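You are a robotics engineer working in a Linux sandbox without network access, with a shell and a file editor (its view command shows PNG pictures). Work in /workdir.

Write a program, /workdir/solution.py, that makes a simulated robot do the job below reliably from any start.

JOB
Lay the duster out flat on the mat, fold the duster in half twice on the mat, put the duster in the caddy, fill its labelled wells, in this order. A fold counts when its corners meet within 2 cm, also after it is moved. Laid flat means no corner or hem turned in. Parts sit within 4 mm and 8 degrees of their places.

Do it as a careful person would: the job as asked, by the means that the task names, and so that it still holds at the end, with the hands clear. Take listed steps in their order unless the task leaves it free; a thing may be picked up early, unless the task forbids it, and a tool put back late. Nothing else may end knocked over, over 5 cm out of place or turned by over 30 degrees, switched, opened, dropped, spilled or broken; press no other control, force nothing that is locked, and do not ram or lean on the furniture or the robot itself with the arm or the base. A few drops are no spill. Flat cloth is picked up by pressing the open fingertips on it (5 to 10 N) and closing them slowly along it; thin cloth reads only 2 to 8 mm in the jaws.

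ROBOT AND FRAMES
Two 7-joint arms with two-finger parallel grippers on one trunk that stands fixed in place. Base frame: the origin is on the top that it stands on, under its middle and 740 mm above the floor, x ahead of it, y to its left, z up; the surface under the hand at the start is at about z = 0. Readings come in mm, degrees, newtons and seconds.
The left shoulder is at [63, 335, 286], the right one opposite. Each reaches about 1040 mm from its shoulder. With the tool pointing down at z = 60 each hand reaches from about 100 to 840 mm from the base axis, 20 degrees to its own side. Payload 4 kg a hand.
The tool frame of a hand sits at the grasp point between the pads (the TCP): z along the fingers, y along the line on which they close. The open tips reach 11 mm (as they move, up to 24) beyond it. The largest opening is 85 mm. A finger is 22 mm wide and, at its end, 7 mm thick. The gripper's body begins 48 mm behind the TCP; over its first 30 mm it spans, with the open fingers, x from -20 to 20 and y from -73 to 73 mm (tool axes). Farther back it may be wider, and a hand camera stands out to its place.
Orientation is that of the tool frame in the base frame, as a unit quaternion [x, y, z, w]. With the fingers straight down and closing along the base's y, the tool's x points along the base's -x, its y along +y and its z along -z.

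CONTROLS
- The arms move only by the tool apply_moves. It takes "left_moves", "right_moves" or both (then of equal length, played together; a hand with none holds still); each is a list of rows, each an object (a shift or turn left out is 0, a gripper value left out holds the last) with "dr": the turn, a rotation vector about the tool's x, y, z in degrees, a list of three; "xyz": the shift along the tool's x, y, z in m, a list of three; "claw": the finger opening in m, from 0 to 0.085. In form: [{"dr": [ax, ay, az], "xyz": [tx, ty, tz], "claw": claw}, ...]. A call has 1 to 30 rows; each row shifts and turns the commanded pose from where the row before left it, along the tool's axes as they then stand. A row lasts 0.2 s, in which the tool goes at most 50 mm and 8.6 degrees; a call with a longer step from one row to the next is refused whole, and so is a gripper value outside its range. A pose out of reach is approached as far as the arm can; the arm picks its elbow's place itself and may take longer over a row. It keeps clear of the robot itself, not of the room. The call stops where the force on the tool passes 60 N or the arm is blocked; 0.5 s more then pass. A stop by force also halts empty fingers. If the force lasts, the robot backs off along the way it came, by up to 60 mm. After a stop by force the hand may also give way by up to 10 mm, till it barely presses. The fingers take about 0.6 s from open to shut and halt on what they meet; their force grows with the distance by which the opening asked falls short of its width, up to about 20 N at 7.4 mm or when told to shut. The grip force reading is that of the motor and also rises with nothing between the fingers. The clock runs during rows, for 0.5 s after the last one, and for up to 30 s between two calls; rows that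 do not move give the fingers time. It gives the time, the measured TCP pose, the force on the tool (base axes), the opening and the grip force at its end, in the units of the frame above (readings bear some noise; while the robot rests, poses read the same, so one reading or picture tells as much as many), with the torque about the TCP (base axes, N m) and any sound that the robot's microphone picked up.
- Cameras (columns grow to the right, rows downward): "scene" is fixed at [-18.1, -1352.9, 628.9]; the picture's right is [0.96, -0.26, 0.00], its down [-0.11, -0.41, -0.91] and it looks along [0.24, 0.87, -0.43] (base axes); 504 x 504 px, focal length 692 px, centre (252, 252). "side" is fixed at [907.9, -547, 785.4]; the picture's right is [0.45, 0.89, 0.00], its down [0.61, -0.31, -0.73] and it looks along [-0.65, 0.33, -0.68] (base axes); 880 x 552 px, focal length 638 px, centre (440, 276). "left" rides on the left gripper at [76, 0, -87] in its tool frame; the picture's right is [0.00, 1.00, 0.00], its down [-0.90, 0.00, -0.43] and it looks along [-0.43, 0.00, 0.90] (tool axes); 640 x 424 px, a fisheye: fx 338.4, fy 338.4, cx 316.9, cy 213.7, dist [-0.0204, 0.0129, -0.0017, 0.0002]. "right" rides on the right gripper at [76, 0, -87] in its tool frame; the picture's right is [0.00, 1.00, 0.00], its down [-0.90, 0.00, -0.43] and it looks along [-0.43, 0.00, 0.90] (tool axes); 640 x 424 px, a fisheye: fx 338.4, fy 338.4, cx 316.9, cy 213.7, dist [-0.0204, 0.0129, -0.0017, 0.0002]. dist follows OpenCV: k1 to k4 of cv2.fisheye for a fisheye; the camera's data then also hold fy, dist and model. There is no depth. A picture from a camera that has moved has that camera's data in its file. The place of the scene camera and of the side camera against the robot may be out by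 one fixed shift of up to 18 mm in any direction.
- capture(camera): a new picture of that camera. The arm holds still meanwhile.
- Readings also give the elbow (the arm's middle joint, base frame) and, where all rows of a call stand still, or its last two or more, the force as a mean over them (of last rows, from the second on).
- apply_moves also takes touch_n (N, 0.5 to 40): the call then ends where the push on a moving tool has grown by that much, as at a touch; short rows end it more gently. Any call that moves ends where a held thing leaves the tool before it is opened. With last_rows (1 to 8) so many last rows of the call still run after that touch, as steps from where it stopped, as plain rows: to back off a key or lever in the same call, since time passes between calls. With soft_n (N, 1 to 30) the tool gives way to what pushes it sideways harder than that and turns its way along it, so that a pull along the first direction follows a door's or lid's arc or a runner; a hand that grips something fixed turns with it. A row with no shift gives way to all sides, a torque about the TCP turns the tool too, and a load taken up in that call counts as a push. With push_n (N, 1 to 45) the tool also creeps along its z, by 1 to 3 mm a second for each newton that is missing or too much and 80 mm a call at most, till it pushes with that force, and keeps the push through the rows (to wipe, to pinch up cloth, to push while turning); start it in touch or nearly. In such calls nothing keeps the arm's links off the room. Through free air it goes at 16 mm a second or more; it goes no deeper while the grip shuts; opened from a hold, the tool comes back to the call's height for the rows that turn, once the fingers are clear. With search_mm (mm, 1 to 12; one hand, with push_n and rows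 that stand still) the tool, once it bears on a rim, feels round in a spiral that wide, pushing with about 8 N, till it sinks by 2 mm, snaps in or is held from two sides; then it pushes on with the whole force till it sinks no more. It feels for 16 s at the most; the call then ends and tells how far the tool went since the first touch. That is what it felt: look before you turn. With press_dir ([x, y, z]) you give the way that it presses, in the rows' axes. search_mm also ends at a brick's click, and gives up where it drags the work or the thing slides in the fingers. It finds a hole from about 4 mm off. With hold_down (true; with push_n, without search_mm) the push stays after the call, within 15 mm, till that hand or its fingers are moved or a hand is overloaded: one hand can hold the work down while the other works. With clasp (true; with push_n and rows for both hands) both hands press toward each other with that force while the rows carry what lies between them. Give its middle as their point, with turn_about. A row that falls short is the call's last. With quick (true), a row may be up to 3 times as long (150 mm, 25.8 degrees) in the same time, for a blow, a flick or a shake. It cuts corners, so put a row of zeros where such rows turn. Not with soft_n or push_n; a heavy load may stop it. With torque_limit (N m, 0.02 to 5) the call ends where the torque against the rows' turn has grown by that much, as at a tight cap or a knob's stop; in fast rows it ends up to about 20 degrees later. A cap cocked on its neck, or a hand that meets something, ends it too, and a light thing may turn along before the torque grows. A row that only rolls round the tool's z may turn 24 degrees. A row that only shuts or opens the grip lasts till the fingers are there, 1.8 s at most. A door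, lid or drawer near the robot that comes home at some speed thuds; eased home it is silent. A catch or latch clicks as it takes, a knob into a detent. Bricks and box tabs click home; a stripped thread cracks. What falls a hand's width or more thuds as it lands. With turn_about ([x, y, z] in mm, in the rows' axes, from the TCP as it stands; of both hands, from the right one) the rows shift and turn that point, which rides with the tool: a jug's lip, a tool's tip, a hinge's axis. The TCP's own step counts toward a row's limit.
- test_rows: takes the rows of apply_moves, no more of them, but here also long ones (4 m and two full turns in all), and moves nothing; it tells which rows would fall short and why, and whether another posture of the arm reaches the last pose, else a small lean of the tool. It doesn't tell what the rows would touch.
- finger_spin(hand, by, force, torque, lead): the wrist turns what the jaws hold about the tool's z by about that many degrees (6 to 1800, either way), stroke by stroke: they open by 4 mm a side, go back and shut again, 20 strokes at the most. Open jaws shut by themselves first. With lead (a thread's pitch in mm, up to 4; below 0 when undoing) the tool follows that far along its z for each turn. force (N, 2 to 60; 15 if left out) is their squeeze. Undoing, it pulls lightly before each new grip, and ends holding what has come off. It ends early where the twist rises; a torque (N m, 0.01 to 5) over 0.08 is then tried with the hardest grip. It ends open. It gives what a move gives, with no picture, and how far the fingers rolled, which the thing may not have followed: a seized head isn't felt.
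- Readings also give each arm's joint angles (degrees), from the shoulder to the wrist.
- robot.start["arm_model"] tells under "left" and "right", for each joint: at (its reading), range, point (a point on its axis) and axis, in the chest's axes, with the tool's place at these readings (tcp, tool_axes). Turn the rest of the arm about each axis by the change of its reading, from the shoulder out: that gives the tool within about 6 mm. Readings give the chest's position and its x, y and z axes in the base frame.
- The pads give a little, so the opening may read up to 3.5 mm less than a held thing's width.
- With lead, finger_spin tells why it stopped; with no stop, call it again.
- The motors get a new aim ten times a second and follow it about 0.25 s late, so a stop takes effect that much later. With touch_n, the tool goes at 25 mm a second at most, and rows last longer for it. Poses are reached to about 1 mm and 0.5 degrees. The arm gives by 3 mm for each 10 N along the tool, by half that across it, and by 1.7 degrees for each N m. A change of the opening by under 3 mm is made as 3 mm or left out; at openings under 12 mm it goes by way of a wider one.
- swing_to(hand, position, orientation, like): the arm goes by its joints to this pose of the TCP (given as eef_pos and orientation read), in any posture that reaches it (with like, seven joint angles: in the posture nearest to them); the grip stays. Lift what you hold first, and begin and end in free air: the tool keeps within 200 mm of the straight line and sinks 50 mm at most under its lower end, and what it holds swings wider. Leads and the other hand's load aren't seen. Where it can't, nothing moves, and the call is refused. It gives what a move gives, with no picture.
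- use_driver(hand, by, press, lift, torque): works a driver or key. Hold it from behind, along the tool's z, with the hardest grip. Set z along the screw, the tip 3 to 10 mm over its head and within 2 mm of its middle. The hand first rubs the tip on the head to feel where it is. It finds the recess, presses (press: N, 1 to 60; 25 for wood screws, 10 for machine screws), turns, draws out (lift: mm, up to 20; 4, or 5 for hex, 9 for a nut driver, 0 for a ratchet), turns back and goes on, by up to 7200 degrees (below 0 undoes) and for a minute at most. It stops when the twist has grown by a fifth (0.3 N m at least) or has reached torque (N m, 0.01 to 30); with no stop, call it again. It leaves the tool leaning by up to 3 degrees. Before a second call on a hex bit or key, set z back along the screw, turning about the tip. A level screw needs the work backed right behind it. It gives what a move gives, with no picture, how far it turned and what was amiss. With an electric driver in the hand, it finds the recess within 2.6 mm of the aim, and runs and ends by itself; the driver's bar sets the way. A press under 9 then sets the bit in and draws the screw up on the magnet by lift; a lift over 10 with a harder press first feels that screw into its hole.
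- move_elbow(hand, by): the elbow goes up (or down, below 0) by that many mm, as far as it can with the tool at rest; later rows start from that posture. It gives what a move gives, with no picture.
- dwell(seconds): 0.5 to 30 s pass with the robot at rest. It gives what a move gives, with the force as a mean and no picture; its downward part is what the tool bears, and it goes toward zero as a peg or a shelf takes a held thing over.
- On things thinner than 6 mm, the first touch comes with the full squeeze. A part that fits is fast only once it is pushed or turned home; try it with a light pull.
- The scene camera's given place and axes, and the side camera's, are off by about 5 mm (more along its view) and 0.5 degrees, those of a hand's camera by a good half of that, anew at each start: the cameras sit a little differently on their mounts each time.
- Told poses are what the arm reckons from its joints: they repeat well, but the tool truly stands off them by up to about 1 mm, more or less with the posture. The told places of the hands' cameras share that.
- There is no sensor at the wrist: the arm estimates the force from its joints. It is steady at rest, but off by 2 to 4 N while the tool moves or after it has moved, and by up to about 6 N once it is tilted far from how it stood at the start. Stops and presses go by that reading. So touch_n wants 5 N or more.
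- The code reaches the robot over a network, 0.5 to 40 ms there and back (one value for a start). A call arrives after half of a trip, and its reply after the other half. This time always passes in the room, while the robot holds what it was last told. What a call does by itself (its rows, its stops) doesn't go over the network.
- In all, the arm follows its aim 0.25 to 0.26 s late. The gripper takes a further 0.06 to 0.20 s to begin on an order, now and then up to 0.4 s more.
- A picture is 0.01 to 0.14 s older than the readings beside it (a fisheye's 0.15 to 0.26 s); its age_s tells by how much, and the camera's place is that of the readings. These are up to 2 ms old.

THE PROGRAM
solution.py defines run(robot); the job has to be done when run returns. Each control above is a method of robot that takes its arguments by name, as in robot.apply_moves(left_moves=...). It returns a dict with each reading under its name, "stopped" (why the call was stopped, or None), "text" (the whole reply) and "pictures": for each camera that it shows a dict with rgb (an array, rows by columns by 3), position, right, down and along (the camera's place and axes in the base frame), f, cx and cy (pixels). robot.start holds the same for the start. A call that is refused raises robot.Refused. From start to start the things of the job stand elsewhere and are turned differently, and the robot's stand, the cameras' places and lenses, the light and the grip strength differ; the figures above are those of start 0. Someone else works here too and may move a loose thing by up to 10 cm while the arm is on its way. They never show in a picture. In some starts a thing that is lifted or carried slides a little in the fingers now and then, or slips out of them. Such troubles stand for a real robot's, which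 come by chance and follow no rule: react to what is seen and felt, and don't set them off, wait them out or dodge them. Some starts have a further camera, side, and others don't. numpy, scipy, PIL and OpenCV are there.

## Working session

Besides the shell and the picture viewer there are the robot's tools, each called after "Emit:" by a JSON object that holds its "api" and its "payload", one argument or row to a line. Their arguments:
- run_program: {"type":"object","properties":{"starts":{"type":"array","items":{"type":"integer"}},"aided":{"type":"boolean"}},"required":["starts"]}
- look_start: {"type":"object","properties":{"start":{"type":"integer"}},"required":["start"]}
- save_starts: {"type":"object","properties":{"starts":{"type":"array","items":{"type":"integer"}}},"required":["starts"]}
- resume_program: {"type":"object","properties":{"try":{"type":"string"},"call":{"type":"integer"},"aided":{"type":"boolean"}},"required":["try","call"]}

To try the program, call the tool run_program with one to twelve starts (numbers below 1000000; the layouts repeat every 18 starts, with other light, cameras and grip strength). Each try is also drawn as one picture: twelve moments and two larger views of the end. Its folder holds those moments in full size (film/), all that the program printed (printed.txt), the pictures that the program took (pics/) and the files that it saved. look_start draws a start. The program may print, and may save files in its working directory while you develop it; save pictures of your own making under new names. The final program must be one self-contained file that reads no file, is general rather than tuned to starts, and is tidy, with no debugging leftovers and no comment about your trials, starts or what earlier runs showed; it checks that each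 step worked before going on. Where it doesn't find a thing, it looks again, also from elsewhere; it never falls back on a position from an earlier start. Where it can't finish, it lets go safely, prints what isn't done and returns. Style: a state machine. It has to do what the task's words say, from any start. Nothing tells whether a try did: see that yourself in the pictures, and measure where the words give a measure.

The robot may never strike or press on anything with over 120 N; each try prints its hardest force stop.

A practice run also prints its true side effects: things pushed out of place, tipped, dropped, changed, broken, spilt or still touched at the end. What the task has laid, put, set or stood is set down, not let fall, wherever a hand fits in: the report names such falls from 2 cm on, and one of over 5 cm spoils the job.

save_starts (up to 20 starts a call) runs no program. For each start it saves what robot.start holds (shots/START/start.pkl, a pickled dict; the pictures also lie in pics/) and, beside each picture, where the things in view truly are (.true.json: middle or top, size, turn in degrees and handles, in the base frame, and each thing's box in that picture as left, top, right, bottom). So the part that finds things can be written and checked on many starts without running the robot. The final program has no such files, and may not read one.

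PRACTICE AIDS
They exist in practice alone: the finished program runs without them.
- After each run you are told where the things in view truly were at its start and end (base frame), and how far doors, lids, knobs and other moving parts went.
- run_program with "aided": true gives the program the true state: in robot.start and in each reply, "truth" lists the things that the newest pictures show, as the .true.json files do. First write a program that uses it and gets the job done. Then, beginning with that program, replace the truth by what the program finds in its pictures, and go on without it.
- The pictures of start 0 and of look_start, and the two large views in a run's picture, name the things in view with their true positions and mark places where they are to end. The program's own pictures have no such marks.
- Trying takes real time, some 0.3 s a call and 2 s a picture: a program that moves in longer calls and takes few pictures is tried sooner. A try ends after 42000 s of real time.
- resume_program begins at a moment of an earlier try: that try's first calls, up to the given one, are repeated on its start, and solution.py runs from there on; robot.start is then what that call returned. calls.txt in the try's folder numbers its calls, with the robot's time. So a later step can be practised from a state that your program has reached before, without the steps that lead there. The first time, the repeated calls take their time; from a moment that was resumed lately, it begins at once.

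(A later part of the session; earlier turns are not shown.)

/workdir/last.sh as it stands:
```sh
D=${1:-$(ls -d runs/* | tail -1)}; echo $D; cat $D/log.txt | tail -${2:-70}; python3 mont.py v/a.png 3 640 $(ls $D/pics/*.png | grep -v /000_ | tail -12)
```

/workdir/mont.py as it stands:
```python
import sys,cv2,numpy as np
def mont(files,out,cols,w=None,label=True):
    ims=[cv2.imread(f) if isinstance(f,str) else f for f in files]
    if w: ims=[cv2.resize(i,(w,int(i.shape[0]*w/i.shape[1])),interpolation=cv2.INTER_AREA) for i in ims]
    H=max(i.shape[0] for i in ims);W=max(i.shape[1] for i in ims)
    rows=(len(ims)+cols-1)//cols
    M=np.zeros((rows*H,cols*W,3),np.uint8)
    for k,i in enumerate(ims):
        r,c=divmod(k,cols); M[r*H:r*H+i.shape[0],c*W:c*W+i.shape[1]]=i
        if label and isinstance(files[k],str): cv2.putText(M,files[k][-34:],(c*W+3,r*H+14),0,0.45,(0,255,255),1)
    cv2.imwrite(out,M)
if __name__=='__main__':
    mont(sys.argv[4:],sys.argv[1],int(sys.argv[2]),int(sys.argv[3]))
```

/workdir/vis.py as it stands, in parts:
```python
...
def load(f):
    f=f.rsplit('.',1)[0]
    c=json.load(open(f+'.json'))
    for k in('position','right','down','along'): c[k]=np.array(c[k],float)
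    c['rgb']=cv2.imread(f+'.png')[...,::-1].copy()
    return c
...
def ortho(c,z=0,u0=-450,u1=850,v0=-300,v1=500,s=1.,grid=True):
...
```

```bash
cd /workdir; sh last.sh | uniq; python3 mont.py v/a.png 4 480 $(ls runs/009*/pics/*.png | tail -8)
```

```text
runs/009_start4
   duster [70.  37.5  5. ] own [[226, -158, 5], [247, 173, 10], [-79, 228, 3], [-72, -122, 3]] open 0.91 top 22.0 {}
t=183.8 rt=1 l [100.2 220.  200. ] F=[1.5, -0.8, 0.2] gap=84.8 g=0.0 J=[ 61  19  16 106 -14  47 -62] elb=[-206  238  683] 
t=183.8 rt=1 r [240.6 159.6 149.6] F=[-0.2, -1.3, 0.4] gap=30.0 g=0.1 J=[  18   22  -12  113    6   46 -122] elb=[200 -63 678] 
t=186.1 rt=1 l [-60.4 210.  150.2] F=[-0.4, 0.2, 0.0] gap=29.7 g=0.0 J=[ 66  11  11 128  -3  41 -54] elb=[-262  245  698] 
t=187.6 rt=2 r [238.9 163.7  29.5] F=[0.2, -0.6, 0.1] gap=30.0 g=0.0 J=[  22   37   -8  119   12   25 -129] elb=[229  33 624] 
t=190.1 rt=8 r [229.5 154.2  27.7] F=[2.2, -0.5, 5.2] gap=3.1 g=3.1 J=[  23   36   -7  122   12   23 -130] elb=[222  31 627] 
   duster [70.  37.5  4. ] own [[226, -158, 5], [230, 155, 3], [-81, 228, 3], [-72, -122, 3]] open 0.9 top 23.0 {}
t=191.7 rt=7 l [-72.1 219.3  29.5] F=[-0.1, 0.4, 1.3] gap=29.7 g=0.1 J=[ 59  31   4 138 -10  11 -45] elb=[-132  225  647] 
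t=194.2 rt=11 l [-61.7 209.   27.7] F=[0.3, 2.6, 6.5] gap=1.7 g=24.8 J=[ 61  32   4 136 -11  12 -46] elb=[-128  217  644] 
   duster [68.6 37.5  5. ] own [[226, -158, 5], [230, 155, 3], [-62, 208, 3], [-72, -122, 3]] open 0.9 top 23.0 {}
t=199.2 rt=19 l [-58.4 290.2 384.8] F=[2.8, -2.8, 0.7] gap=1.7 g=25.0 J=[61 -5 18 97  2 88  2] elb=[-373  286  705] 
t=199.2 rt=19 r [257.2 289.3 384.1] F=[-3.5, 2.9, 0.6] gap=2.5 g=24.7 J=[ 18  29 -22  56  10  97 -81] elb=[221 -21 656] 
   duster [108.2 283.5 218. ] own [[296, 265, 49], [256, 291, 359], [-58, 290, 360], [-34, 280, 34]] open 0.13 top 379.0 {}
t=202.7 rt=14 l [-68.8  40.  166.4] F=[5.0, -4.3, 0.2] gap=1.7 g=24.7 J=[ 75  26   3 106 -18  64  18] elb=[-180  185  665] 
t=202.7 rt=14 r [252.3  40.  166.1] F=[-4.1, 4.5, 0.0] gap=2.0 g=25.0 J=[-10  24 -29 113   5  65 -32] elb=[ 266 -105  672] 
   duster [ 93.3 110.3  48. ] own [[286, 246, 3], [245, 34, 143], [-76, 37, 144], [-65, 269, 2]] open 0.65 top 168.0 {}
t=205.2 rt=9 l [-74.  -96.1  30.4] F=[5.0, -4.4, 1.2] gap=1.7 g=24.9 J=[ 86  42  -4 106 -23  34  21] elb=[-124   88  596] 
t=205.2 rt=9 r [255.7 -91.1  32.2] F=[-6.5, 5.3, 1.7] gap=2.0 g=24.6 J=[-19  45 -22 126  19  48 -19] elb=[395 -70 583] 
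   duster [89.1 41.   5. ] own [[274, 216, 3], [244, -101, 12], [-78, -100, 7], [-80, 221, 4]] open 0.91 top 35.0 {}
t=206.7 rt=5 l [ -87.3 -103.8   29.5] F=[2.5, -0.4, 2.1] gap=25.2 g=0.9 J=[ 88  42  -4 106 -23  34  20] elb=[-129   83  596] 
t=206.7 rt=5 r [267.1 -98.9  31. ] F=[-1.4, 0.8, 0.7] gap=25.2 g=0.1 J=[-20  45 -20 126  20  48 -18] elb=[397 -76 584] 
   duster [97.6 39.6  3. ] own [[276, 220, 3], [252, -105, 14], [-58, -134, 3], [-81, 215, 4]] open 0.97 top 17.0 {}
t=208.1 rt=4 l [-106.1 -126.9   29.8] F=[4.7, 2.3, 5.3] gap=25.2 g=1.5 J=[ 92  43  -4 105 -24  34  16] elb=[-142   66  595] 
t=208.1 rt=4 r [ 288.  -123.1   32. ] F=[-0.9, -0.1, 0.4] gap=24.9 g=0.0 J=[-24  45 -19 125  23  49 -14] elb=[403 -96 586] 
   duster [98.3 37.5  3. ] own [[277, 219, 3], [260, -122, 3], [-59, -134, 3], [-78, 216, 4]] open 0.98 top 18.0 {}
t=209.3 rt=2 l [ -76.6 -117.6  177.3] F=[0.1, 1.7, -1.2] gap=24.9 g=0.0 J=[ 91  29   1  95 -19  58  10] elb=[-195  127  653] 
t=209.3 rt=2 r [317.7 -92.4 183. ] F=[-0.9, -0.2, 0.5] gap=25.2 g=0.0 J=[-28  27 -26 112  13  78  -5] elb=[ 307 -147  662] 
t=210.9 rt=1 r [329.7  61.  248.9] F=[0.1, -1.1, -0.5] gap=24.9 g=0.0 J=[-18  17 -30 102   6  74 -14] elb=[ 233 -148  690] 
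t=213.7 rt=2 l [ 58.6  59.2 379.5] F=[-0.7, 0.1, 1.3] gap=85.1 g=0.0 J=[ 93  11  20  82   2  76 -29] elb=[-281  213  698] 
   duster [97.6 38.2  3. ] own [[277, 219, 3], [258, -120, 13], [-59, -134, 3], [-78, 216, 4]] open 0.98 top 19.0 {}
```

View /workdir/v/a.png

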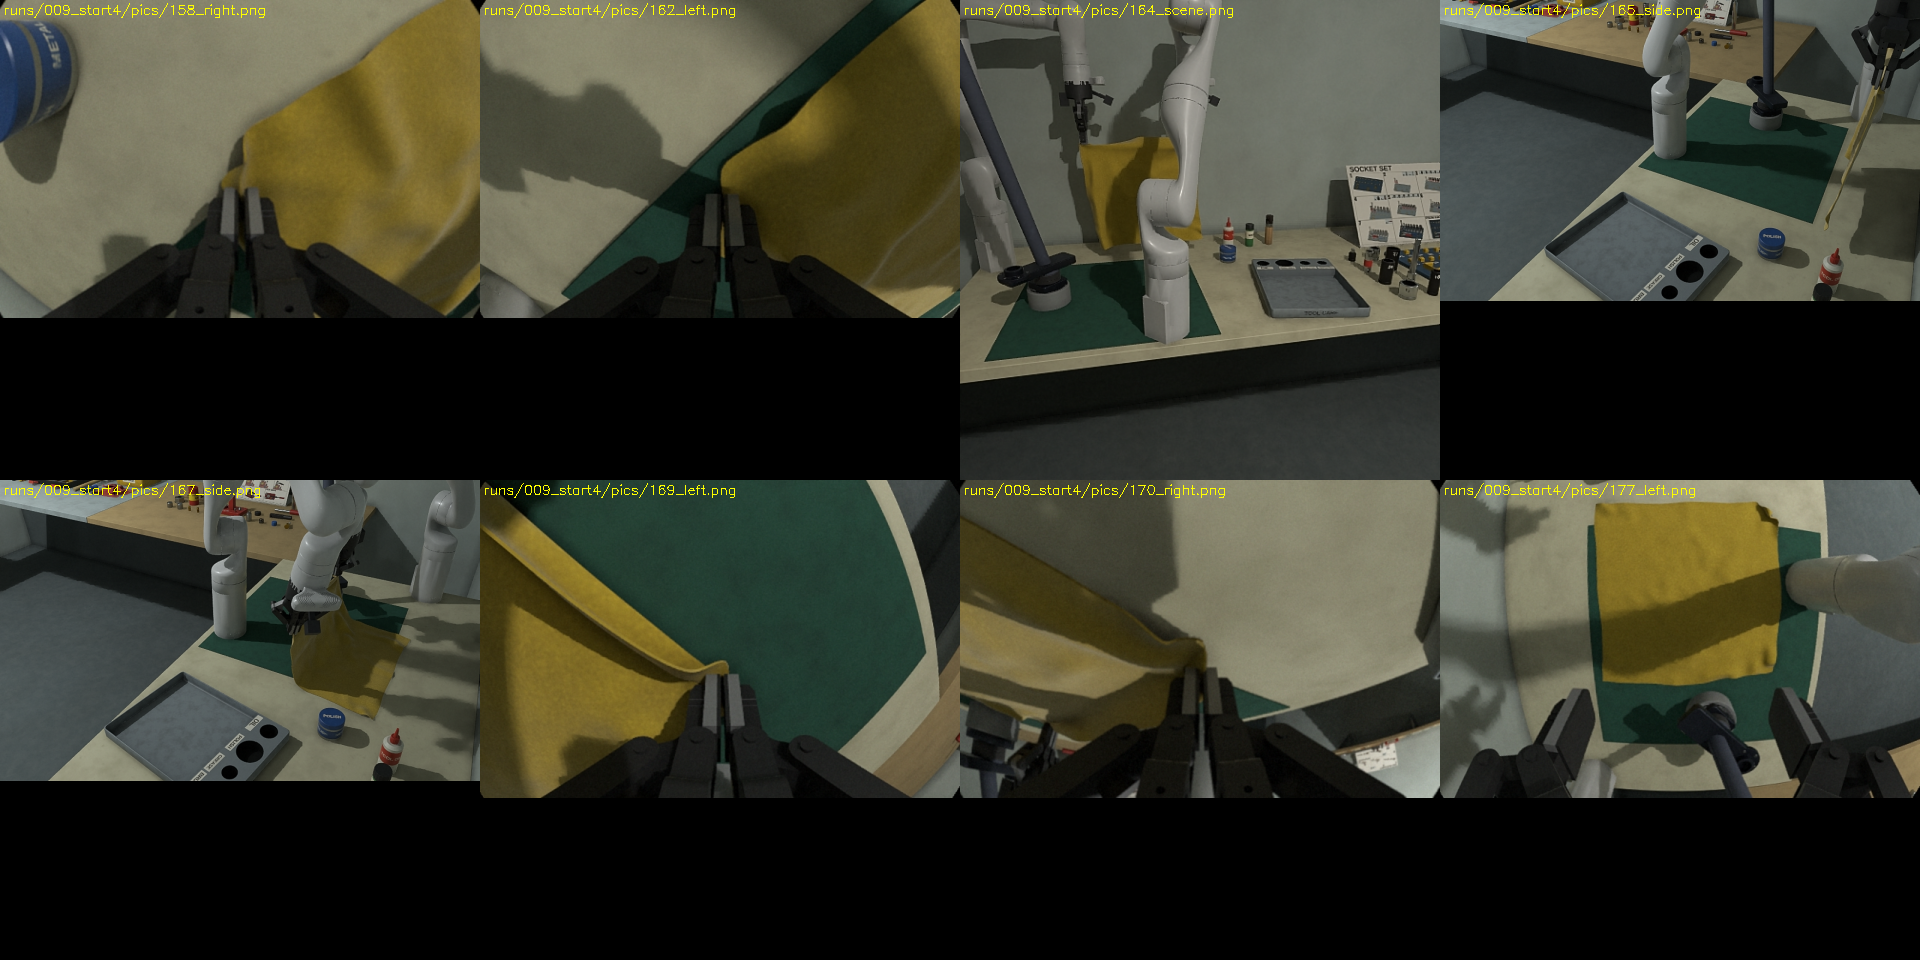

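```bash
cd /workdir; python3 - <<'E'
from vis import *
cv2.imwrite('v/b.png',ortho(load('runs/009_start4/pics/177_left.png'),3,-140,320,-180,260,2.2,grid=False))
E
tail -3 runs/009_start4/calls.txt; sed -n '123,144p' runs/009_start4/calls.txt | tr '\n' ';'
```

```text
142 210.9 s apply_moves
143 213.7 s apply_moves
144 213.7 s capture
123 183.8 s apply_moves;124 186.1 s apply_moves;125 187.6 s apply_moves;126 190.1 s apply_moves;127 190.1 s capture;128 191.7 s apply_moves;129 194.2 s apply_moves;130 194.2 s capture;131 199.2 s apply_moves;132 199.2 s capture;133 199.2 s capture;134 202.7 s apply_moves;135 202.7 s capture;136 205.2 s apply_moves;137 205.2 s capture;138 205.2 s capture;139 206.7 s apply_moves;140 208.1 s apply_moves;141 209.3 s apply_moves;142 210.9 s apply_moves;143 213.7 s apply_moves;144 213.7 s capture;
```

View /workdir/v/b.png

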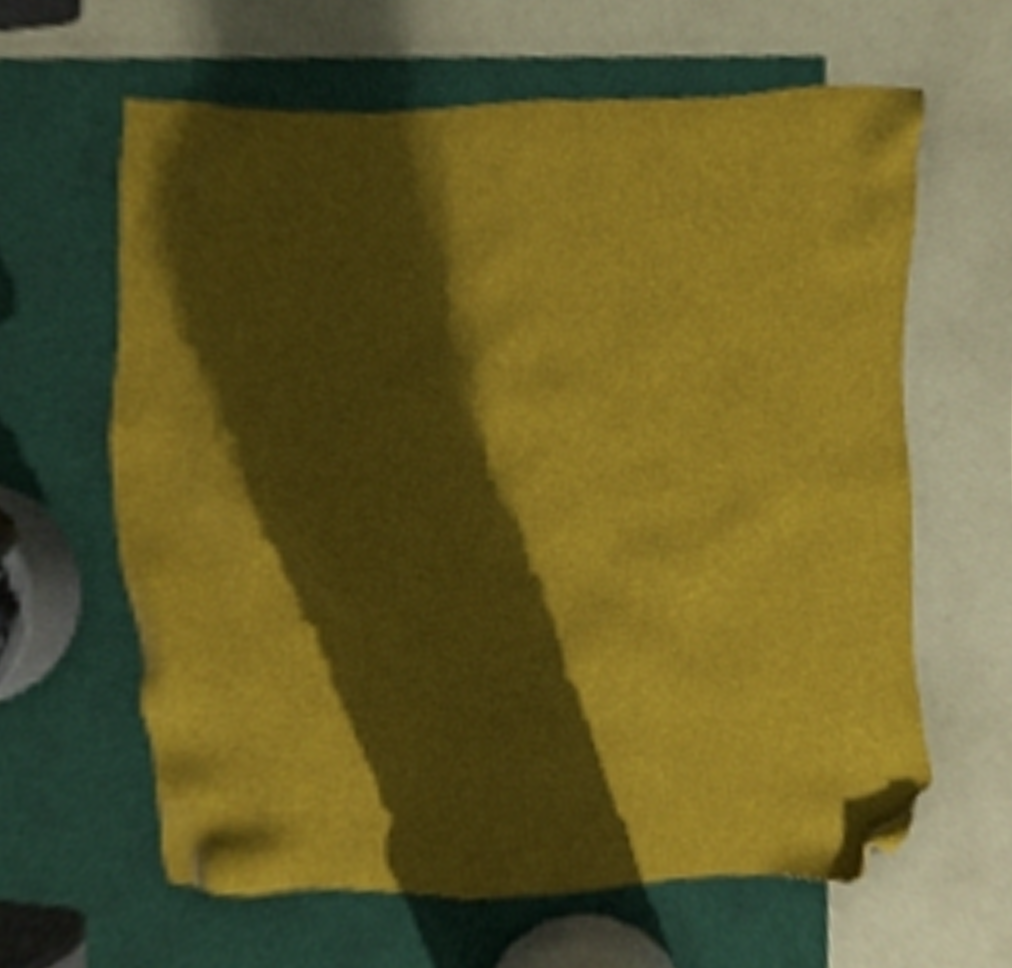

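```bash
cd /workdir && ls && cat lib1.py && cat vis.py && cat last.sh
```

```text
e1.py
e2.py
e3.py
e4.py
e5.py
e6.py
e7.py
k1.py
kin.py
last.sh
lib0.py
lib1.py
mont.py
orth.py
pics
runs
shots
solution.py
start0
summ.py
v
vis.py
import math, time, pickle
import numpy as np, cv2
from scipy.spatial.transform import Rotation as Rot
_log=open('log.txt','w')
_print=print
def print(*a): _print(*a,file=_log,flush=True)
np.set_printoptions(precision=1,suppress=True,linewidth=200)
T=Rot.from_euler('z',-45,degrees=True); O=np.array([110.,-103,0])
def B(p): return O+T.apply(np.array(p,float))
def U(p): return T.inv().apply(np.array(p,float)-O)
def hv(a): return np.array([math.cos(math.radians(a)),math.sin(math.radians(a)),0.])
def hd(d): return math.degrees(math.atan2(d[1],d[0]))
Z=np.array([0,0,1.])
def ori(cam,lean=0.,toward=None):
    toward=cam if toward is None else toward
    return Rot.from_rotvec(hv(toward+90)*math.radians(lean))*Rot.from_euler('z',cam+180,degrees=True)*Rot.from_quat([0,1,0,0])
def ext(g): return 11+math.sqrt(57.5**2-(g/2-5.5)**2)-44
def tcp(tip,R,g=0):
    a=R.apply(Z); return np.array(tip,float)-a*ext(g)+Z*11*abs(R.apply([1,0,0])[2])
class Kin:
    def __init__(s,m,chest):
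        s.at=np.array(m['at']);s.rng=np.array(m['range']);s.pt=U(np.array(m['point'])+chest)
        s.ax=T.inv().apply(np.array(m['axis']));s.ax/=np.linalg.norm(s.ax,axis=1)[:,None]
        s.tcp=U(np.array(m['tcp'])+chest); s.R=(T.inv()*Rot.from_matrix(np.array(m['tool_axes']).T)).as_matrix()
        s.sg=np.sign(s.ax[0][2])
    def fk(s,q):
        R=np.eye(3);t=np.zeros(3);P=[];A=[]
        for i in range(7):
            p=R@s.pt[i]+t;a=R@s.ax[i];P.append(p);A.append(a)
            Ri=cv2.Rodrigues(a*math.radians(q[i]-s.at[i]))[0]
            R=Ri@R;t=Ri@(t-p)+p
        return R@s.tcp+t,R@s.R,np.array(P),np.array(A)
    def ik(s,p,R,q0,rest=0):
        q=np.array(q0,float);R=R.as_matrix()
        for it in range(60):
            t,Rt,P,A=s.fk(q)
            e=np.r_[p-t,300*cv2.Rodrigues(R@Rt.T)[0].ravel()]
            J=np.vstack([np.cross(A,t-P).T,300*A.T])
            Ji=J.T@np.linalg.inv(J@J.T+100*np.eye(6))
            d=Ji@e
            z=np.zeros(7); z[2]=-math.radians(q[2]-rest)*.5
            d+=z-Ji@(J@z)
            d*=min(1,.4/np.abs(d).max())
            q=np.clip(q+np.degrees(d),s.rng[:,0],s.rng[:,1])
            if np.abs(d).max()<1e-3:break
        return q,np.linalg.norm(e)
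    def solve(s,p,R,rest=0):
        h=hd(p-R.apply([0,0,310])-s.pt[0]); j7=(h-hd(R.apply([1,0,0]))+180)%360-180
        return s.ik(p,R,[s.sg*(h-45),20,0,100,0,60,-s.sg*j7],rest)
HANDS=('left','right')
class Bot:
    def __init__(s,robot):
        s.r=robot; s.last=robot.start
        m=robot.start.get('arm_model') or pickle.loads(MODEL)
        s.K={h:Kin(m[h],np.array(robot.start['chest position'])) for h in HANDS}
    def pose(s,h): return U(s.last[h+'_eef_pos']),T.inv()*Rot.from_quat(s.last[h+'_orientation'])
    def path(s,step=40,astep=8,pad=0,**kw):
        """each hand: list of (pos,R[,claw]) waypoints"""
        W={h:kw.pop(h) for h in HANDS if h in kw}
        cur={h:s.pose(h) for h in W}; rows={h:[] for h in W}
        for k in range(len(next(iter(W.values())))):
            n=1;tg={}
            for h in W:
                w=W[h][k];p0,R0=cur[h]
                p=p0 if w[0] is None else np.array(w[0],float);R=R0 if w[1] is None else w[1]
                tg[h]=p,R,(w[2] if len(w)>2 else None)
                n=max(n,math.ceil(np.linalg.norm(p-p0)/step),math.ceil(np.degrees((R0.inv()*R).magnitude())/astep))
            for h,(p,R,c) in tg.items():
                p0,R0=cur[h];rv=(R0.inv()*R).as_rotvec()
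                for i in range(n):
                    r={'xyz':((R0*Rot.from_rotvec(rv*i/n)).inv().apply((p-p0)/n)/1000).tolist(),'dr':np.degrees(rv/n).tolist()}
                    if c is not None:r['claw']=c/1000
                    rows[h].append(r)
                cur[h]=p,R
        for h in W: rows[h]+=[{}]*pad
        for i in range(0,len(rows[h]),30):
            s.call('apply_moves',W,**{h+'_moves':v[i:i+30] for h,v in rows.items()},**kw)
            if s.last['stopped']: break
        return s.last
    def go(s,**kw): return s.path(**{k:([v] if k in HANDS else v) for k,v in kw.items()})
    def call(s,name,hs,**kw):
        t=time.time(); s.last=getattr(s.r,name)(**kw); s.show(hs,time.time()-t); return s.last
    def swing(s,h,p,R,rest=0):
        p=np.array(p,float);q,e=s.K[h].solve(p,R,rest)
        print('swing',h,q,round(e,1))
        return s.call('swing_to',[h],hand=h,position=B(p).tolist(),orientation=(T*R).as_quat().tolist(),like=q.tolist())
    def show(s,hs,dt=0):
        L=s.last
        for h in hs:
            print(f"t={L['clock']:.1f} rt={dt:.0f} {h[0]} {U(L[h+'_eef_pos'])} F={L[h+'_wrist_force']} gap={L[h+'_finger_gap']} g={L[h+'_grip_force']} J={np.round(L[h+'_joint angles']).astype(int)} elb={np.round(U(L[h+'_elbow'])).astype(int)} {L['stopped'] or ''}")
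    def cap(s,*cs):
        for c in cs: r=s.r.capture(camera=c)
        s.seen=r; return s.duster(r)
    def duster(s,r=None):
        t=thing(r or s.last,'duster')
        if t:
            print('   duster',U(t['centre']),'own',np.round(U(t['own_corners'])).astype(int).tolist(),'open',t['lies_open'],'top',t['top_z'],{k:v for k,v in t.items() if k not in('name','centre','own_corners','lies_open','top_z','corners','box')})
            return U(t['own_corners'])
    def pinch(s,h,p,R,op=30,zs=4,push=7,steps=6,hover=45):
        s.go(**{h:(tcp(np.r_[p[:2],zs+hover],R,op),R,op)})
        s.go(**{h:(tcp(np.r_[p[:2],zs+4],R,op),R,op)})
        s.call('apply_moves',[h],**{h+'_moves':[{}]*3+[{'claw':op*(1-(i+1)/steps)/1000} for i in range(steps)]+[{}]*2},push_n=push,press_dir=R.inv().apply(-Z).tolist())
        s.duster()
def thing(r,name):
    for t in r.get('truth') or []:
        if name in t['name'] and 'centre' in t: return t
MODEL=b'\x80\x04\x95\xad\x06\x00\x00\x00\x00\x00\x00}\x94(\x8c\x04left\x94}\x94(\x8c\x02at\x94]\x94(G@G\xe7\xae\x14z\xe1HG@CC\xd7\n=p\xa4G@\x02Q\xeb\x85\x1e\xb8RG@N\xc0\x00\x00\x00\x00\x00G\xbf\xf6\xe1G\xae\x14z\xe1G@T\x01G\xae\x14z\xe1G@`\xc6\xb8Q\xeb\x85\x1fe\x8c\x05range\x94]\x94(]\x94(G\xc0e\xe0\x00\x00\x00\x00\x00G@e\xe0\x00\x00\x00\x00\x00e]\x94(G\xc0_\x80\x00\x00\x00\x00\x00G@_\x80\x00\x00\x00\x00\x00e]\x94(G\xc0e\xe0\x00\x00\x00\x00\x00G@e\xe0\x00\x00\x00\x00\x00e]\x94(G@\x00\x00\x00\x00\x00\x00\x00G@b \x00\x00\x00\x00\x00e]\x94(G\xc0e\xe0\x00\x00\x00\x00\x00G@e\xe0\x00\x00\x00\x00\x00e]\x94(G\xc0]@\x00\x00\x00\x00\x00G@]@\x00\x00\x00\x00\x00e]\x94(G\xc0e\xe0\x00\x00\x00\x00\x00G@e\xe0\x00\x00\x00\x00\x00ee\x8c\x05point\x94]\x94(]\x94(G@N\x00\x00\x00\x00\x00\x00G@t\xa0\x00\x00\x00\x00\x00G\xc0`\t\x99\x99\x99\x99\x9ae]\x94(G@P\x00\x00\x00\x00\x00\x00G@t\xd9\x99\x99\x99\x99\x9aG\x00\x00\x00\x00\x00\x00\x00\x00e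]\x94(G@c\x96fffffG@n\x19\x99\x99\x99\x99\x9aG@d\x9333333e]\x94(G@n\x0333333G@ai\x99\x99\x99\x99\x9aG@t\x90\x00\x00\x00\x00\x00e]\x94(G@w\xab33333G\xc0(ffffffG@rK33333e]\x94(G@|6fffffG\xc0U\xc6fffffG@q$\xcc\xcc\xcc\xcc\xcde]\x94(G@|4\xcc\xcc\xcc\xcc\xcdG\xc0U\xc6fffffG@Z\xb9\x99\x99\x99\x99\x9aee\x8c\x04axis\x94]\x94(]\x94(G\x00\x00\x00\x00\x00\x00\x00\x00G\x00\x00\x00\x00\x00\x00\x00\x00G\xbf\xf0\x00\x00\x00\x00\x00\x00e]\x94(G?\xe7\xb5s\xea\xb3g\xa1G?\xe5}\xbfH\x7f\xcb\x92G\x00\x00\x00\x00\x00\x00\x00\x00e]\x94(G?\xda\xc5m\\\xfa\xac\xdaG\xbf\xdd\x897K\xc6\xa7\xf0G?\xe9\x08\x9a\x02u%Fe]\x94(G?\xe7\x04\x81o\x00h\xdcG?\xe66\xe2\xeb\x1cC-G?\x99\x7fb\xb6\xae}Ve]\x94(G?\xe5\xfb\xe7l\x8bC\x96G\xbf\xe6\x94Fs\x81\xd7\xdcG\xbf\xc68\x86YJ\xf4\xf1e]\x94(G?\xe6\xed\x91hr\xb0!G?\xe6Q\xeb\x85\x1e\xb8RG?3\xa9*0U2ae]\x94(G?\x1a6\xe2\xeb\x1cC-G?:6\xe2\xeb\x1cC-G\xbf\xf0\x00\x00\x00\x00\x00\x00ee\x8c\x06slides\x94]\x94(\x89\x89\x89\x89\x89\x89\x89e\x8c\x03tcp\x94]\x94(G@|4\xcc\xcc\xcc\xcc\xcdG\xc0U\xc6fffffG\xc0A\x99\x99\x99\x99\x99\x9ae\x8c\ttool_axes\x94]\x94(]\x94(G\xbf\xf0\x00\x00\x00\x00\x00\x00G\xbf:6\xe2\xeb\x1cC-G\xbf\x1a6\xe2\xeb\x1cC-e]\x94(G\xbf:6\xe2\xeb\x1cC-G?\xf0\x00\x00\x00\x00\x00\x00G?:6\xe2\xeb\x1cC-e]\x94(G?\x1a6\xe2\xeb\x1cC-G?:6\xe2\xeb\x1cC-G\xbf\xf0\x00\x00\x00\x00\x00\x00eeu\x8c\x05right\x94}\x94(h\x03]\x94(G\xc0$\xae\x14z\xe1G\xaeG@4\xe1G\xae\x14z\xe1G@>\x85\x1e\xb8Q\xeb\x85G@T\xfdp\xa3\xd7\n=G\xc0%k\x85\x1e\xb8Q\xecG@S\x85\xc2\x8f\\(\xf6G\xc0aP\xf5\xc2\x8f\\)eh\x05]\x94(]\x94(G\xc0e\xe0\x00\x00\x00\x00\x00G@e\xe0\x00\x00\x00\x00\x00e]\x94(G\xc0_\x80\x00\x00\x00\x00\x00G@_\x80\x00\x00\x00\x00\x00e]\x94(G\xc0e\xe0\x00\x00\x00\x00\x00G@e\xe0\x00\x00\x00\x00\x00e]\x94(G@\x00\x00\x00\x00\x00\x00\x00G@b \x00\x00\x00\x00\x00e]\x94(G\xc0e\xe0\x00\x00\x00\x00\x00G@e\xe0\x00\x00\x00\x00\x00e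]\x94(G\xc0]@\x00\x00\x00\x00\x00G@]@\x00\x00\x00\x00\x00e]\x94(G\xc0e\xe0\x00\x00\x00\x00\x00G@e\xe0\x00\x00\x00\x00\x00eeh\x0e]\x94(]\x94(G@N\x00\x00\x00\x00\x00\x00G\xc0t\xa0\x00\x00\x00\x00\x00G\xc0`\t\x99\x99\x99\x99\x9ae]\x94(G@M\x80\x00\x00\x00\x00\x00G\xc0t\xf4\xcc\xcc\xcc\xcc\xcdG\x00\x00\x00\x00\x00\x00\x00\x00e]\x94(G@`s33333G\xc0v0\x00\x00\x00\x00\x00G@h\x9333333e]\x94(G@j,\xcc\xcc\xcc\xcc\xcdG\xc0v\xb9\x99\x99\x99\x99\x9aG@x\x80\x00\x00\x00\x00\x00e]\x94(G@v\xe333333G\xc0~\xd9\x99\x99\x99\x99\x9aG@u\xbb33333e]\x94(G@{\xc1\x99\x99\x99\x99\x9aG\xc0\x81\x90\xcc\xcc\xcc\xcc\xcdG@t\\\xcc\xcc\xcc\xcc\xcde]\x94(G@{\xc333333G\xc0\x81\x8efffffG@c\xc9\x99\x99\x99\x99\x9aeeh\x17]\x94(]\x94(G\x00\x00\x00\x00\x00\x00\x00\x00G\x00\x00\x00\x00\x00\x00\x00\x00G?\xf0\x00\x00\x00\x00\x00\x00e]\x94(G?\xc6\xf9\xdb"\xd0\xe5`G?\xef{J#9\xc0\xecG\x00\x00\x00\x00\x00\x00\x00\x00e]\x94(G\xbf\xd6p:\xfb~\x91\x00G?\xb0bM\xd2\xf1\xa9\xfcG\xbf\xed\xe5\xc9\x1d\x14\xe3\xbde]\x94(G?\xe3\xe2\x82@\xb7\x804G?\xe8d\xc2\xf87\xb4\xa2G\xbf\xc7+\x02\x0cI\xba^e]\x94(G\xbf\xe7zxl"h\nG?\xe4\xb5\xdc\xc6?\x14\x12G?\xca~\xf9\xdb"\xd0\xe5e]\x94(G?\xe5+\xd3\xc3a\x13@G?\xe7\xfe\\\x91\xd1N<G?J6\xe2\xeb\x1cC-e]\x94(G\x00\x00\x00\x00\x00\x00\x00\x00G\xbfPbM\xd2\xf1\xa9\xfcG?\xf0\x00\x00\x00\x00\x00\x00eeh ]\x94(\x89\x89\x89\x89\x89\x89\x89eh"]\x94(G@{\xc333333G\xc0\x81\x8c\xcc\xcc\xcc\xcc\xcdG@0L\xcc\xcc\xcc\xcc\xcdeh$]\x94(]\x94(G\xbf\xf0\x00\x00\x00\x00\x00\x00G\xbfJ6\xe2\xeb\x1cC-G\x00\x00\x00\x00\x00\x00\x00\x00e]\x94(G\xbfJ6\xe2\xeb\x1cC-G?\xf0\x00\x00\x00\x00\x00\x00G?PbM\xd2\xf1\xa9\xfce]\x94(G\x00\x00\x00\x00\x00\x00\x00\x00G?PbM\xd2\xf1\xa9\xfcG\xbf\xf0\x00\x00\x00\x00\x00\x00eeuu.'
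def pair(m,a,S): return np.array(m,float)-hv(a)*S/2,np.array(m,float)+hv(a)*S/2
def slide(b,push,n,**hs):
    rows={}
    for h,d in hs.items():
        R=b.pose(h)[1]; rows[h+'_moves']=[{}]*3+[{'xyz':(R.inv().apply(np.array(d,float))/n/1000).tolist()}]*n
    kw={}
    if len(hs)==1: kw['press_dir']=R.inv().apply(-Z).tolist()
    b.call('apply_moves',list(hs),push_n=push,**rows,**kw); b.duster()
def top(b):
    b.go(right=([330,60,250],ori(45,10)))
    b.go(left=([60,60,380],ori(0,-12),85))
    b.cap('left')
def loc(b,h,d): return (b.pose(h)[1].inv().apply(np.array(d,float))/1000).tolist()
def tipgrip(b,h,c,out,R,op=30,inset=27,push=6,zs=2,steps=5,follow=1.):
    """corner c, outward heading; the inner finger stays put"""
    p=np.r_[c[:2],0]-hv(out)*(inset-op/2)
    b.path(**{h:[(tcp(p+Z*(zs+45),R,op),R,op),(tcp(p+Z*(zs+4),R,op),R,op)]})
    d=loc(b,h,-hv(out)*op/2/steps*follow)
    b.call('apply_moves',[h],**{h+'_moves':[{}]*3+[{'claw':op*(1-(i+1)/steps)/1000,'xyz':d} for i in range(steps)]+[{}]*2},push_n=push,press_dir=R.inv().apply(-Z).tolist())
    b.duster()
def laydown(b,A,S,mid,fin):
    pass
import json,numpy as np,cv2,math
from lib0 import uv,touv,S2
def load(f):
    f=f.rsplit('.',1)[0]
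    c=json.load(open(f+'.json'))
    for k in('position','right','down','along'): c[k]=np.array(c[k],float)
    c['rgb']=cv2.imread(f+'.png')[...,::-1].copy()
    return c
def project(c,P):
    d=np.asarray(P,float)-c['position']
    x,y,z=d@c['right'],d@c['down'],d@c['along']
    if c.get('model')=='fisheye':
        r=np.hypot(x,y)+1e-9; th=np.arctan2(r,z); k=c['dist']; t2=th*th
        s=th*(1+t2*(k[0]+t2*(k[1]+t2*(k[2]+t2*k[3]))))/r
        return np.stack([c['cx']+c['f']*x*s,c['cy']+c['fy']*y*s],-1)
    return np.stack([c['cx']+c['f']*x/z,c['cy']+c['f']*y/z],-1)
def ray(c,px):
    px=np.asarray(px,float)
    x=(px[...,0]-c['cx'])/c['f']; y=(px[...,1]-c['cy'])/c.get('fy',c['f'])
    if c.get('model')=='fisheye':
        rd=np.hypot(x,y)+1e-12; th=rd.copy(); k=c['dist']
        for _ in range(8):
            t2=th*th; th=rd/(1+t2*(k[0]+t2*(k[1]+t2*(k[2]+t2*k[3]))))
        x,y,z=x/rd*np.sin(th),y/rd*np.sin(th),np.cos(th)
    else: z=np.ones_like(x)
    d=x[...,None]*c['right']+y[...,None]*c['down']+z[...,None]*c['along']
    return d/np.linalg.norm(d,axis=-1,keepdims=True)
def hit(c,px,z):
    d=ray(c,px); return c['position']+d*((z-c['position'][2])/d[...,2])[...,None]
def ortho(c,z=0,u0=-450,u1=850,v0=-300,v1=500,s=1.,grid=True):
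    U,V=np.meshgrid(np.arange(u0,u1,1/s),np.arange(v1,v0,-1/s))
    P=np.stack([110+(U+V)*S2,-103+(V-U)*S2,np.full(U.shape,float(z))],-1)
    p=project(c,P).astype(np.float32)
    im=cv2.remap(c['rgb'][...,::-1].copy(),p[...,0],p[...,1],cv2.INTER_CUBIC)
    if grid:
        for u in range(-400,900,100):
            x=int((u-u0)*s); cv2.line(im,(x,0),(x,im.shape[0]),(120,120,0),1); cv2.putText(im,str(u),(x+2,12),0,.4,(0,255,255))
        for v in range(-300,600,100):
            y=int((v1-v)*s); cv2.line(im,(0,y),(im.shape[1],y),(120,120,0),1); cv2.putText(im,str(v),(2,y-2),0,.4,(0,255,255))
    return im
D=${1:-$(ls -d runs/* | tail -1)}; echo $D; cat $D/log.txt | tail -${2:-70}; python3 mont.py v/a.png 3 640 $(ls $D/pics/*.png | grep -v /000_ | tail -12)
```

```bash
cd /workdir && for f in e3.py e4.py e7.py; do echo "=== $f"; cat $f; done; cat summ.py; ls runs runs/009_start4
```

```text
=== e3.py
ITEMS={'oil':(35,50),'polish':(52,32),'grease':(30,45),'brush':(26,45)}
def park(b):
    base=b.K['right'].pt[0]
    it={n:U(thing(b.r.start,n)['centre']) for n in ITEMS}
    order=sorted(it,key=lambda n:-np.linalg.norm((it[n]-base)[:2]))
    for k,n in enumerate(order):
        d,z=ITEMS[n];p=np.r_[it[n][:2],z];h=hd(p-base);R=ori(h,35)
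        b.swing('right',p+Z*130,R)
        b.go(right=(None,None,d+22))
        b.go(right=(p,R))
        b.go(right=(None,None,0),pad=3)
        b.go(right=(p+Z*110,R))
        q=np.array([620-75*k,300,z]);R2=ori(180,35)
        b.path(right=[((p+q)/2+Z*110,ori((h+180)/2,35)),(q+Z*110,R2)])
        b.go(right=(q+Z*.5,R2))
        b.go(right=(None,None,d+22),pad=2)
        b.go(right=(q+Z*130,R2))
    b.cap('side')
def run(robot):
    b=Bot(robot)
    c=b.duster(robot.start)
    p,R=b.pose('left')
    b.go(left=([150,200,300],R))
    b.swing('left',[-50,150,250],ori(-45))
    park(b)
    m=c.mean(0)
    e=(c[0]-c[3])*[1,1,0];e/=np.linalg.norm(e);n=np.cross(Z,e)
    pl=c[3]+e*28+n*16; pr=c[0]+(n-e)*23
    RL=ori(hd(n),-25); RR=ori(hd(n)-45,12)
    b.swing('right',pr+Z*200,RR)
    b.cap('right')
    b.pinch('right',pr,RR,hover=70)
    b.cap('right')
    b.swing('left',pl+[-80,30,200],RL)
    b.cap('left')
    b.pinch('left',pl,RL,hover=70)
    b.cap('left')
    b.go(left=(pl+Z*100,None),right=(pr+Z*100,None),step=25)
    b.cap('left','right','side')
=== e4.py
def pair(m,a,S): return np.array(m,float)-hv(a)*S/2,np.array(m,float)+hv(a)*S/2
def run(robot):
    b=Bot(robot)
    b.go(right=(None,None,0))
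    L=[];Rr=[]
    for m,a,S,RL,RR in[([370,-60,230],-90,210,ori(0,-25),ori(-45,12)),([300,40,360],-70,255,ori(20,-20),ori(-25,5)),([230,150,410],-40,268,ori(50,-15),ori(5,0)),([110,260,400],0,270,ori(90,10,0),ori(45,0))]:
        l,r=pair(m,a,S);L.append((l,RL));Rr.append((r,RR))
    b.path(left=L,right=Rr,step=30,pad=3)
    b.cap('scene','side','left','right')
    L=[];Rr=[]
    for m,RL,RR in[([105,270,350],ori(90,10,0),ori(45,0)),([100,220,310],ori(90,10,0),ori(45,5)),([92,50,175],ori(90,20,0),ori(45,20))]:
        l,r=pair(m,0,270);L.append((l,RL));Rr.append((r,RR))
    b.path(left=L,right=Rr,step=25)
    b.cap('scene','side')
    RL=ori(90,15,30);RR=ori(45,35)
    b.go(left=(tcp([-56,-102,8],RL),RL),right=(tcp([218,-85,8],RR),RR),step=20)
    b.cap('scene','side','left','right')
    pl,pr=b.pose('left')[0],b.pose('right')[0]
    b.go(left=(pl+hv(180)*15,None,30),right=(pr+hv(-45)*15,None,30),step=4,pad=2)
    b.go(left=(pl+[0,0,150],None),right=(pr+[40,40,150],None))
    b.cap('scene','side')
=== e7.py
def run(robot):
    b=Bot(robot)
    c=b.duster(robot.start)
    b.go(left=([100,220,200],ori(70,10,150)),right=([240,160,150],ori(-45,0),30))
    b.go(left=([-60,210,150],ori(45,0),30))
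    tipgrip(b,'right',c[1],45,ori(-45,0))
    c=b.cap('right')
    tipgrip(b,'left',c[2],135,ori(45,0))
    b.cap('left')
    S=322
    L=[];Rr=[]
    for m,S_,RL,RR in[([90,170,100],305,ori(40),ori(-40)),([100,120,300],S,ori(20),ori(-20)),([100,200,410],S,ori(0),ori(0)),([100,290,385],S,ori(0),ori(0))]:
        l,r=pair(m,0,S_);L.append((l,RL));Rr.append((r,RR))
    b.path(left=L,right=Rr,step=30,pad=3)
    b.cap('scene','side')
    L=[];Rr=[]
    for m,RL,RR in[([98,280,360],ori(0),ori(0)),([96,220,320],ori(-10),ori(10,5)),([90,40,165],ori(-35,20,20),ori(35,20,45))]:
        l,r=pair(m,0,S);L.append((l,RL));Rr.append((r,RR))
    b.path(left=L,right=Rr,step=25)
    b.cap('side')
    RL=ori(-45,15,45);RR=ori(45,35)
    b.go(left=(tcp([-78,-100,6],RL),RL),right=(tcp([244,-100,6],RR),RR),step=20)
    b.cap('left','right')
    pl,pr=b.pose('left')[0],b.pose('right')[0]
    b.go(left=(pl+hv(-135)*12,None,25),right=(pr+hv(-45)*12,None,25),step=4,pad=1);b.duster()
    b.go(left=(pl+hv(-135)*45,None),right=(pr+hv(-45)*45,None),step=8);b.duster()
    b.go(left=(b.pose('left')[0]+[30,10,150],None),right=(b.pose('right')[0]+[30,30,150],None))
    top(b)
import json,glob,pickle,sys
import numpy as np
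for s in map(int,sys.argv[1:]):
    d=pickle.load(open(f'shots/{s}/start.pkl','rb'))
    th={}
    for f in glob.glob(f'shots/{s}/pics/*.true.json'):
        for t in json.load(open(f))['things']:
            th[t['name']+('_top' if 'top' in t else '')]=t
    print('==',s,list(d['pictures']),'L',d['left_eef_pos'],d['left_orientation'],'R',d['right_eef_pos'],d['right_orientation'],'chest',d['chest position'], 'bases',d['arm_model']['left']['point'][0],d['arm_model']['right']['point'][0])
    for c in ('scene','side'):
        if c in d['pictures']: p=d['pictures'][c]; print('  ',c,p['position'],p['along'],p['f'],p['rgb'].shape)
    oth=[]
    for n,t in th.items():
        if 'socket' in n or 'adaptor' in n: oth.append(n); continue
        print('  ',n,{k:v for k,v in t.items() if k not in('name','box','corners','foot_top_z')})
    print('  ',oth)
runs:
002_start4
003_start4
004_start4
005_start4
006_start4
007_start4
008_start4
009_start4

runs/009_start4:
calls.txt
film
film.png
log.txt
pics
printed.txt
solution.py
```

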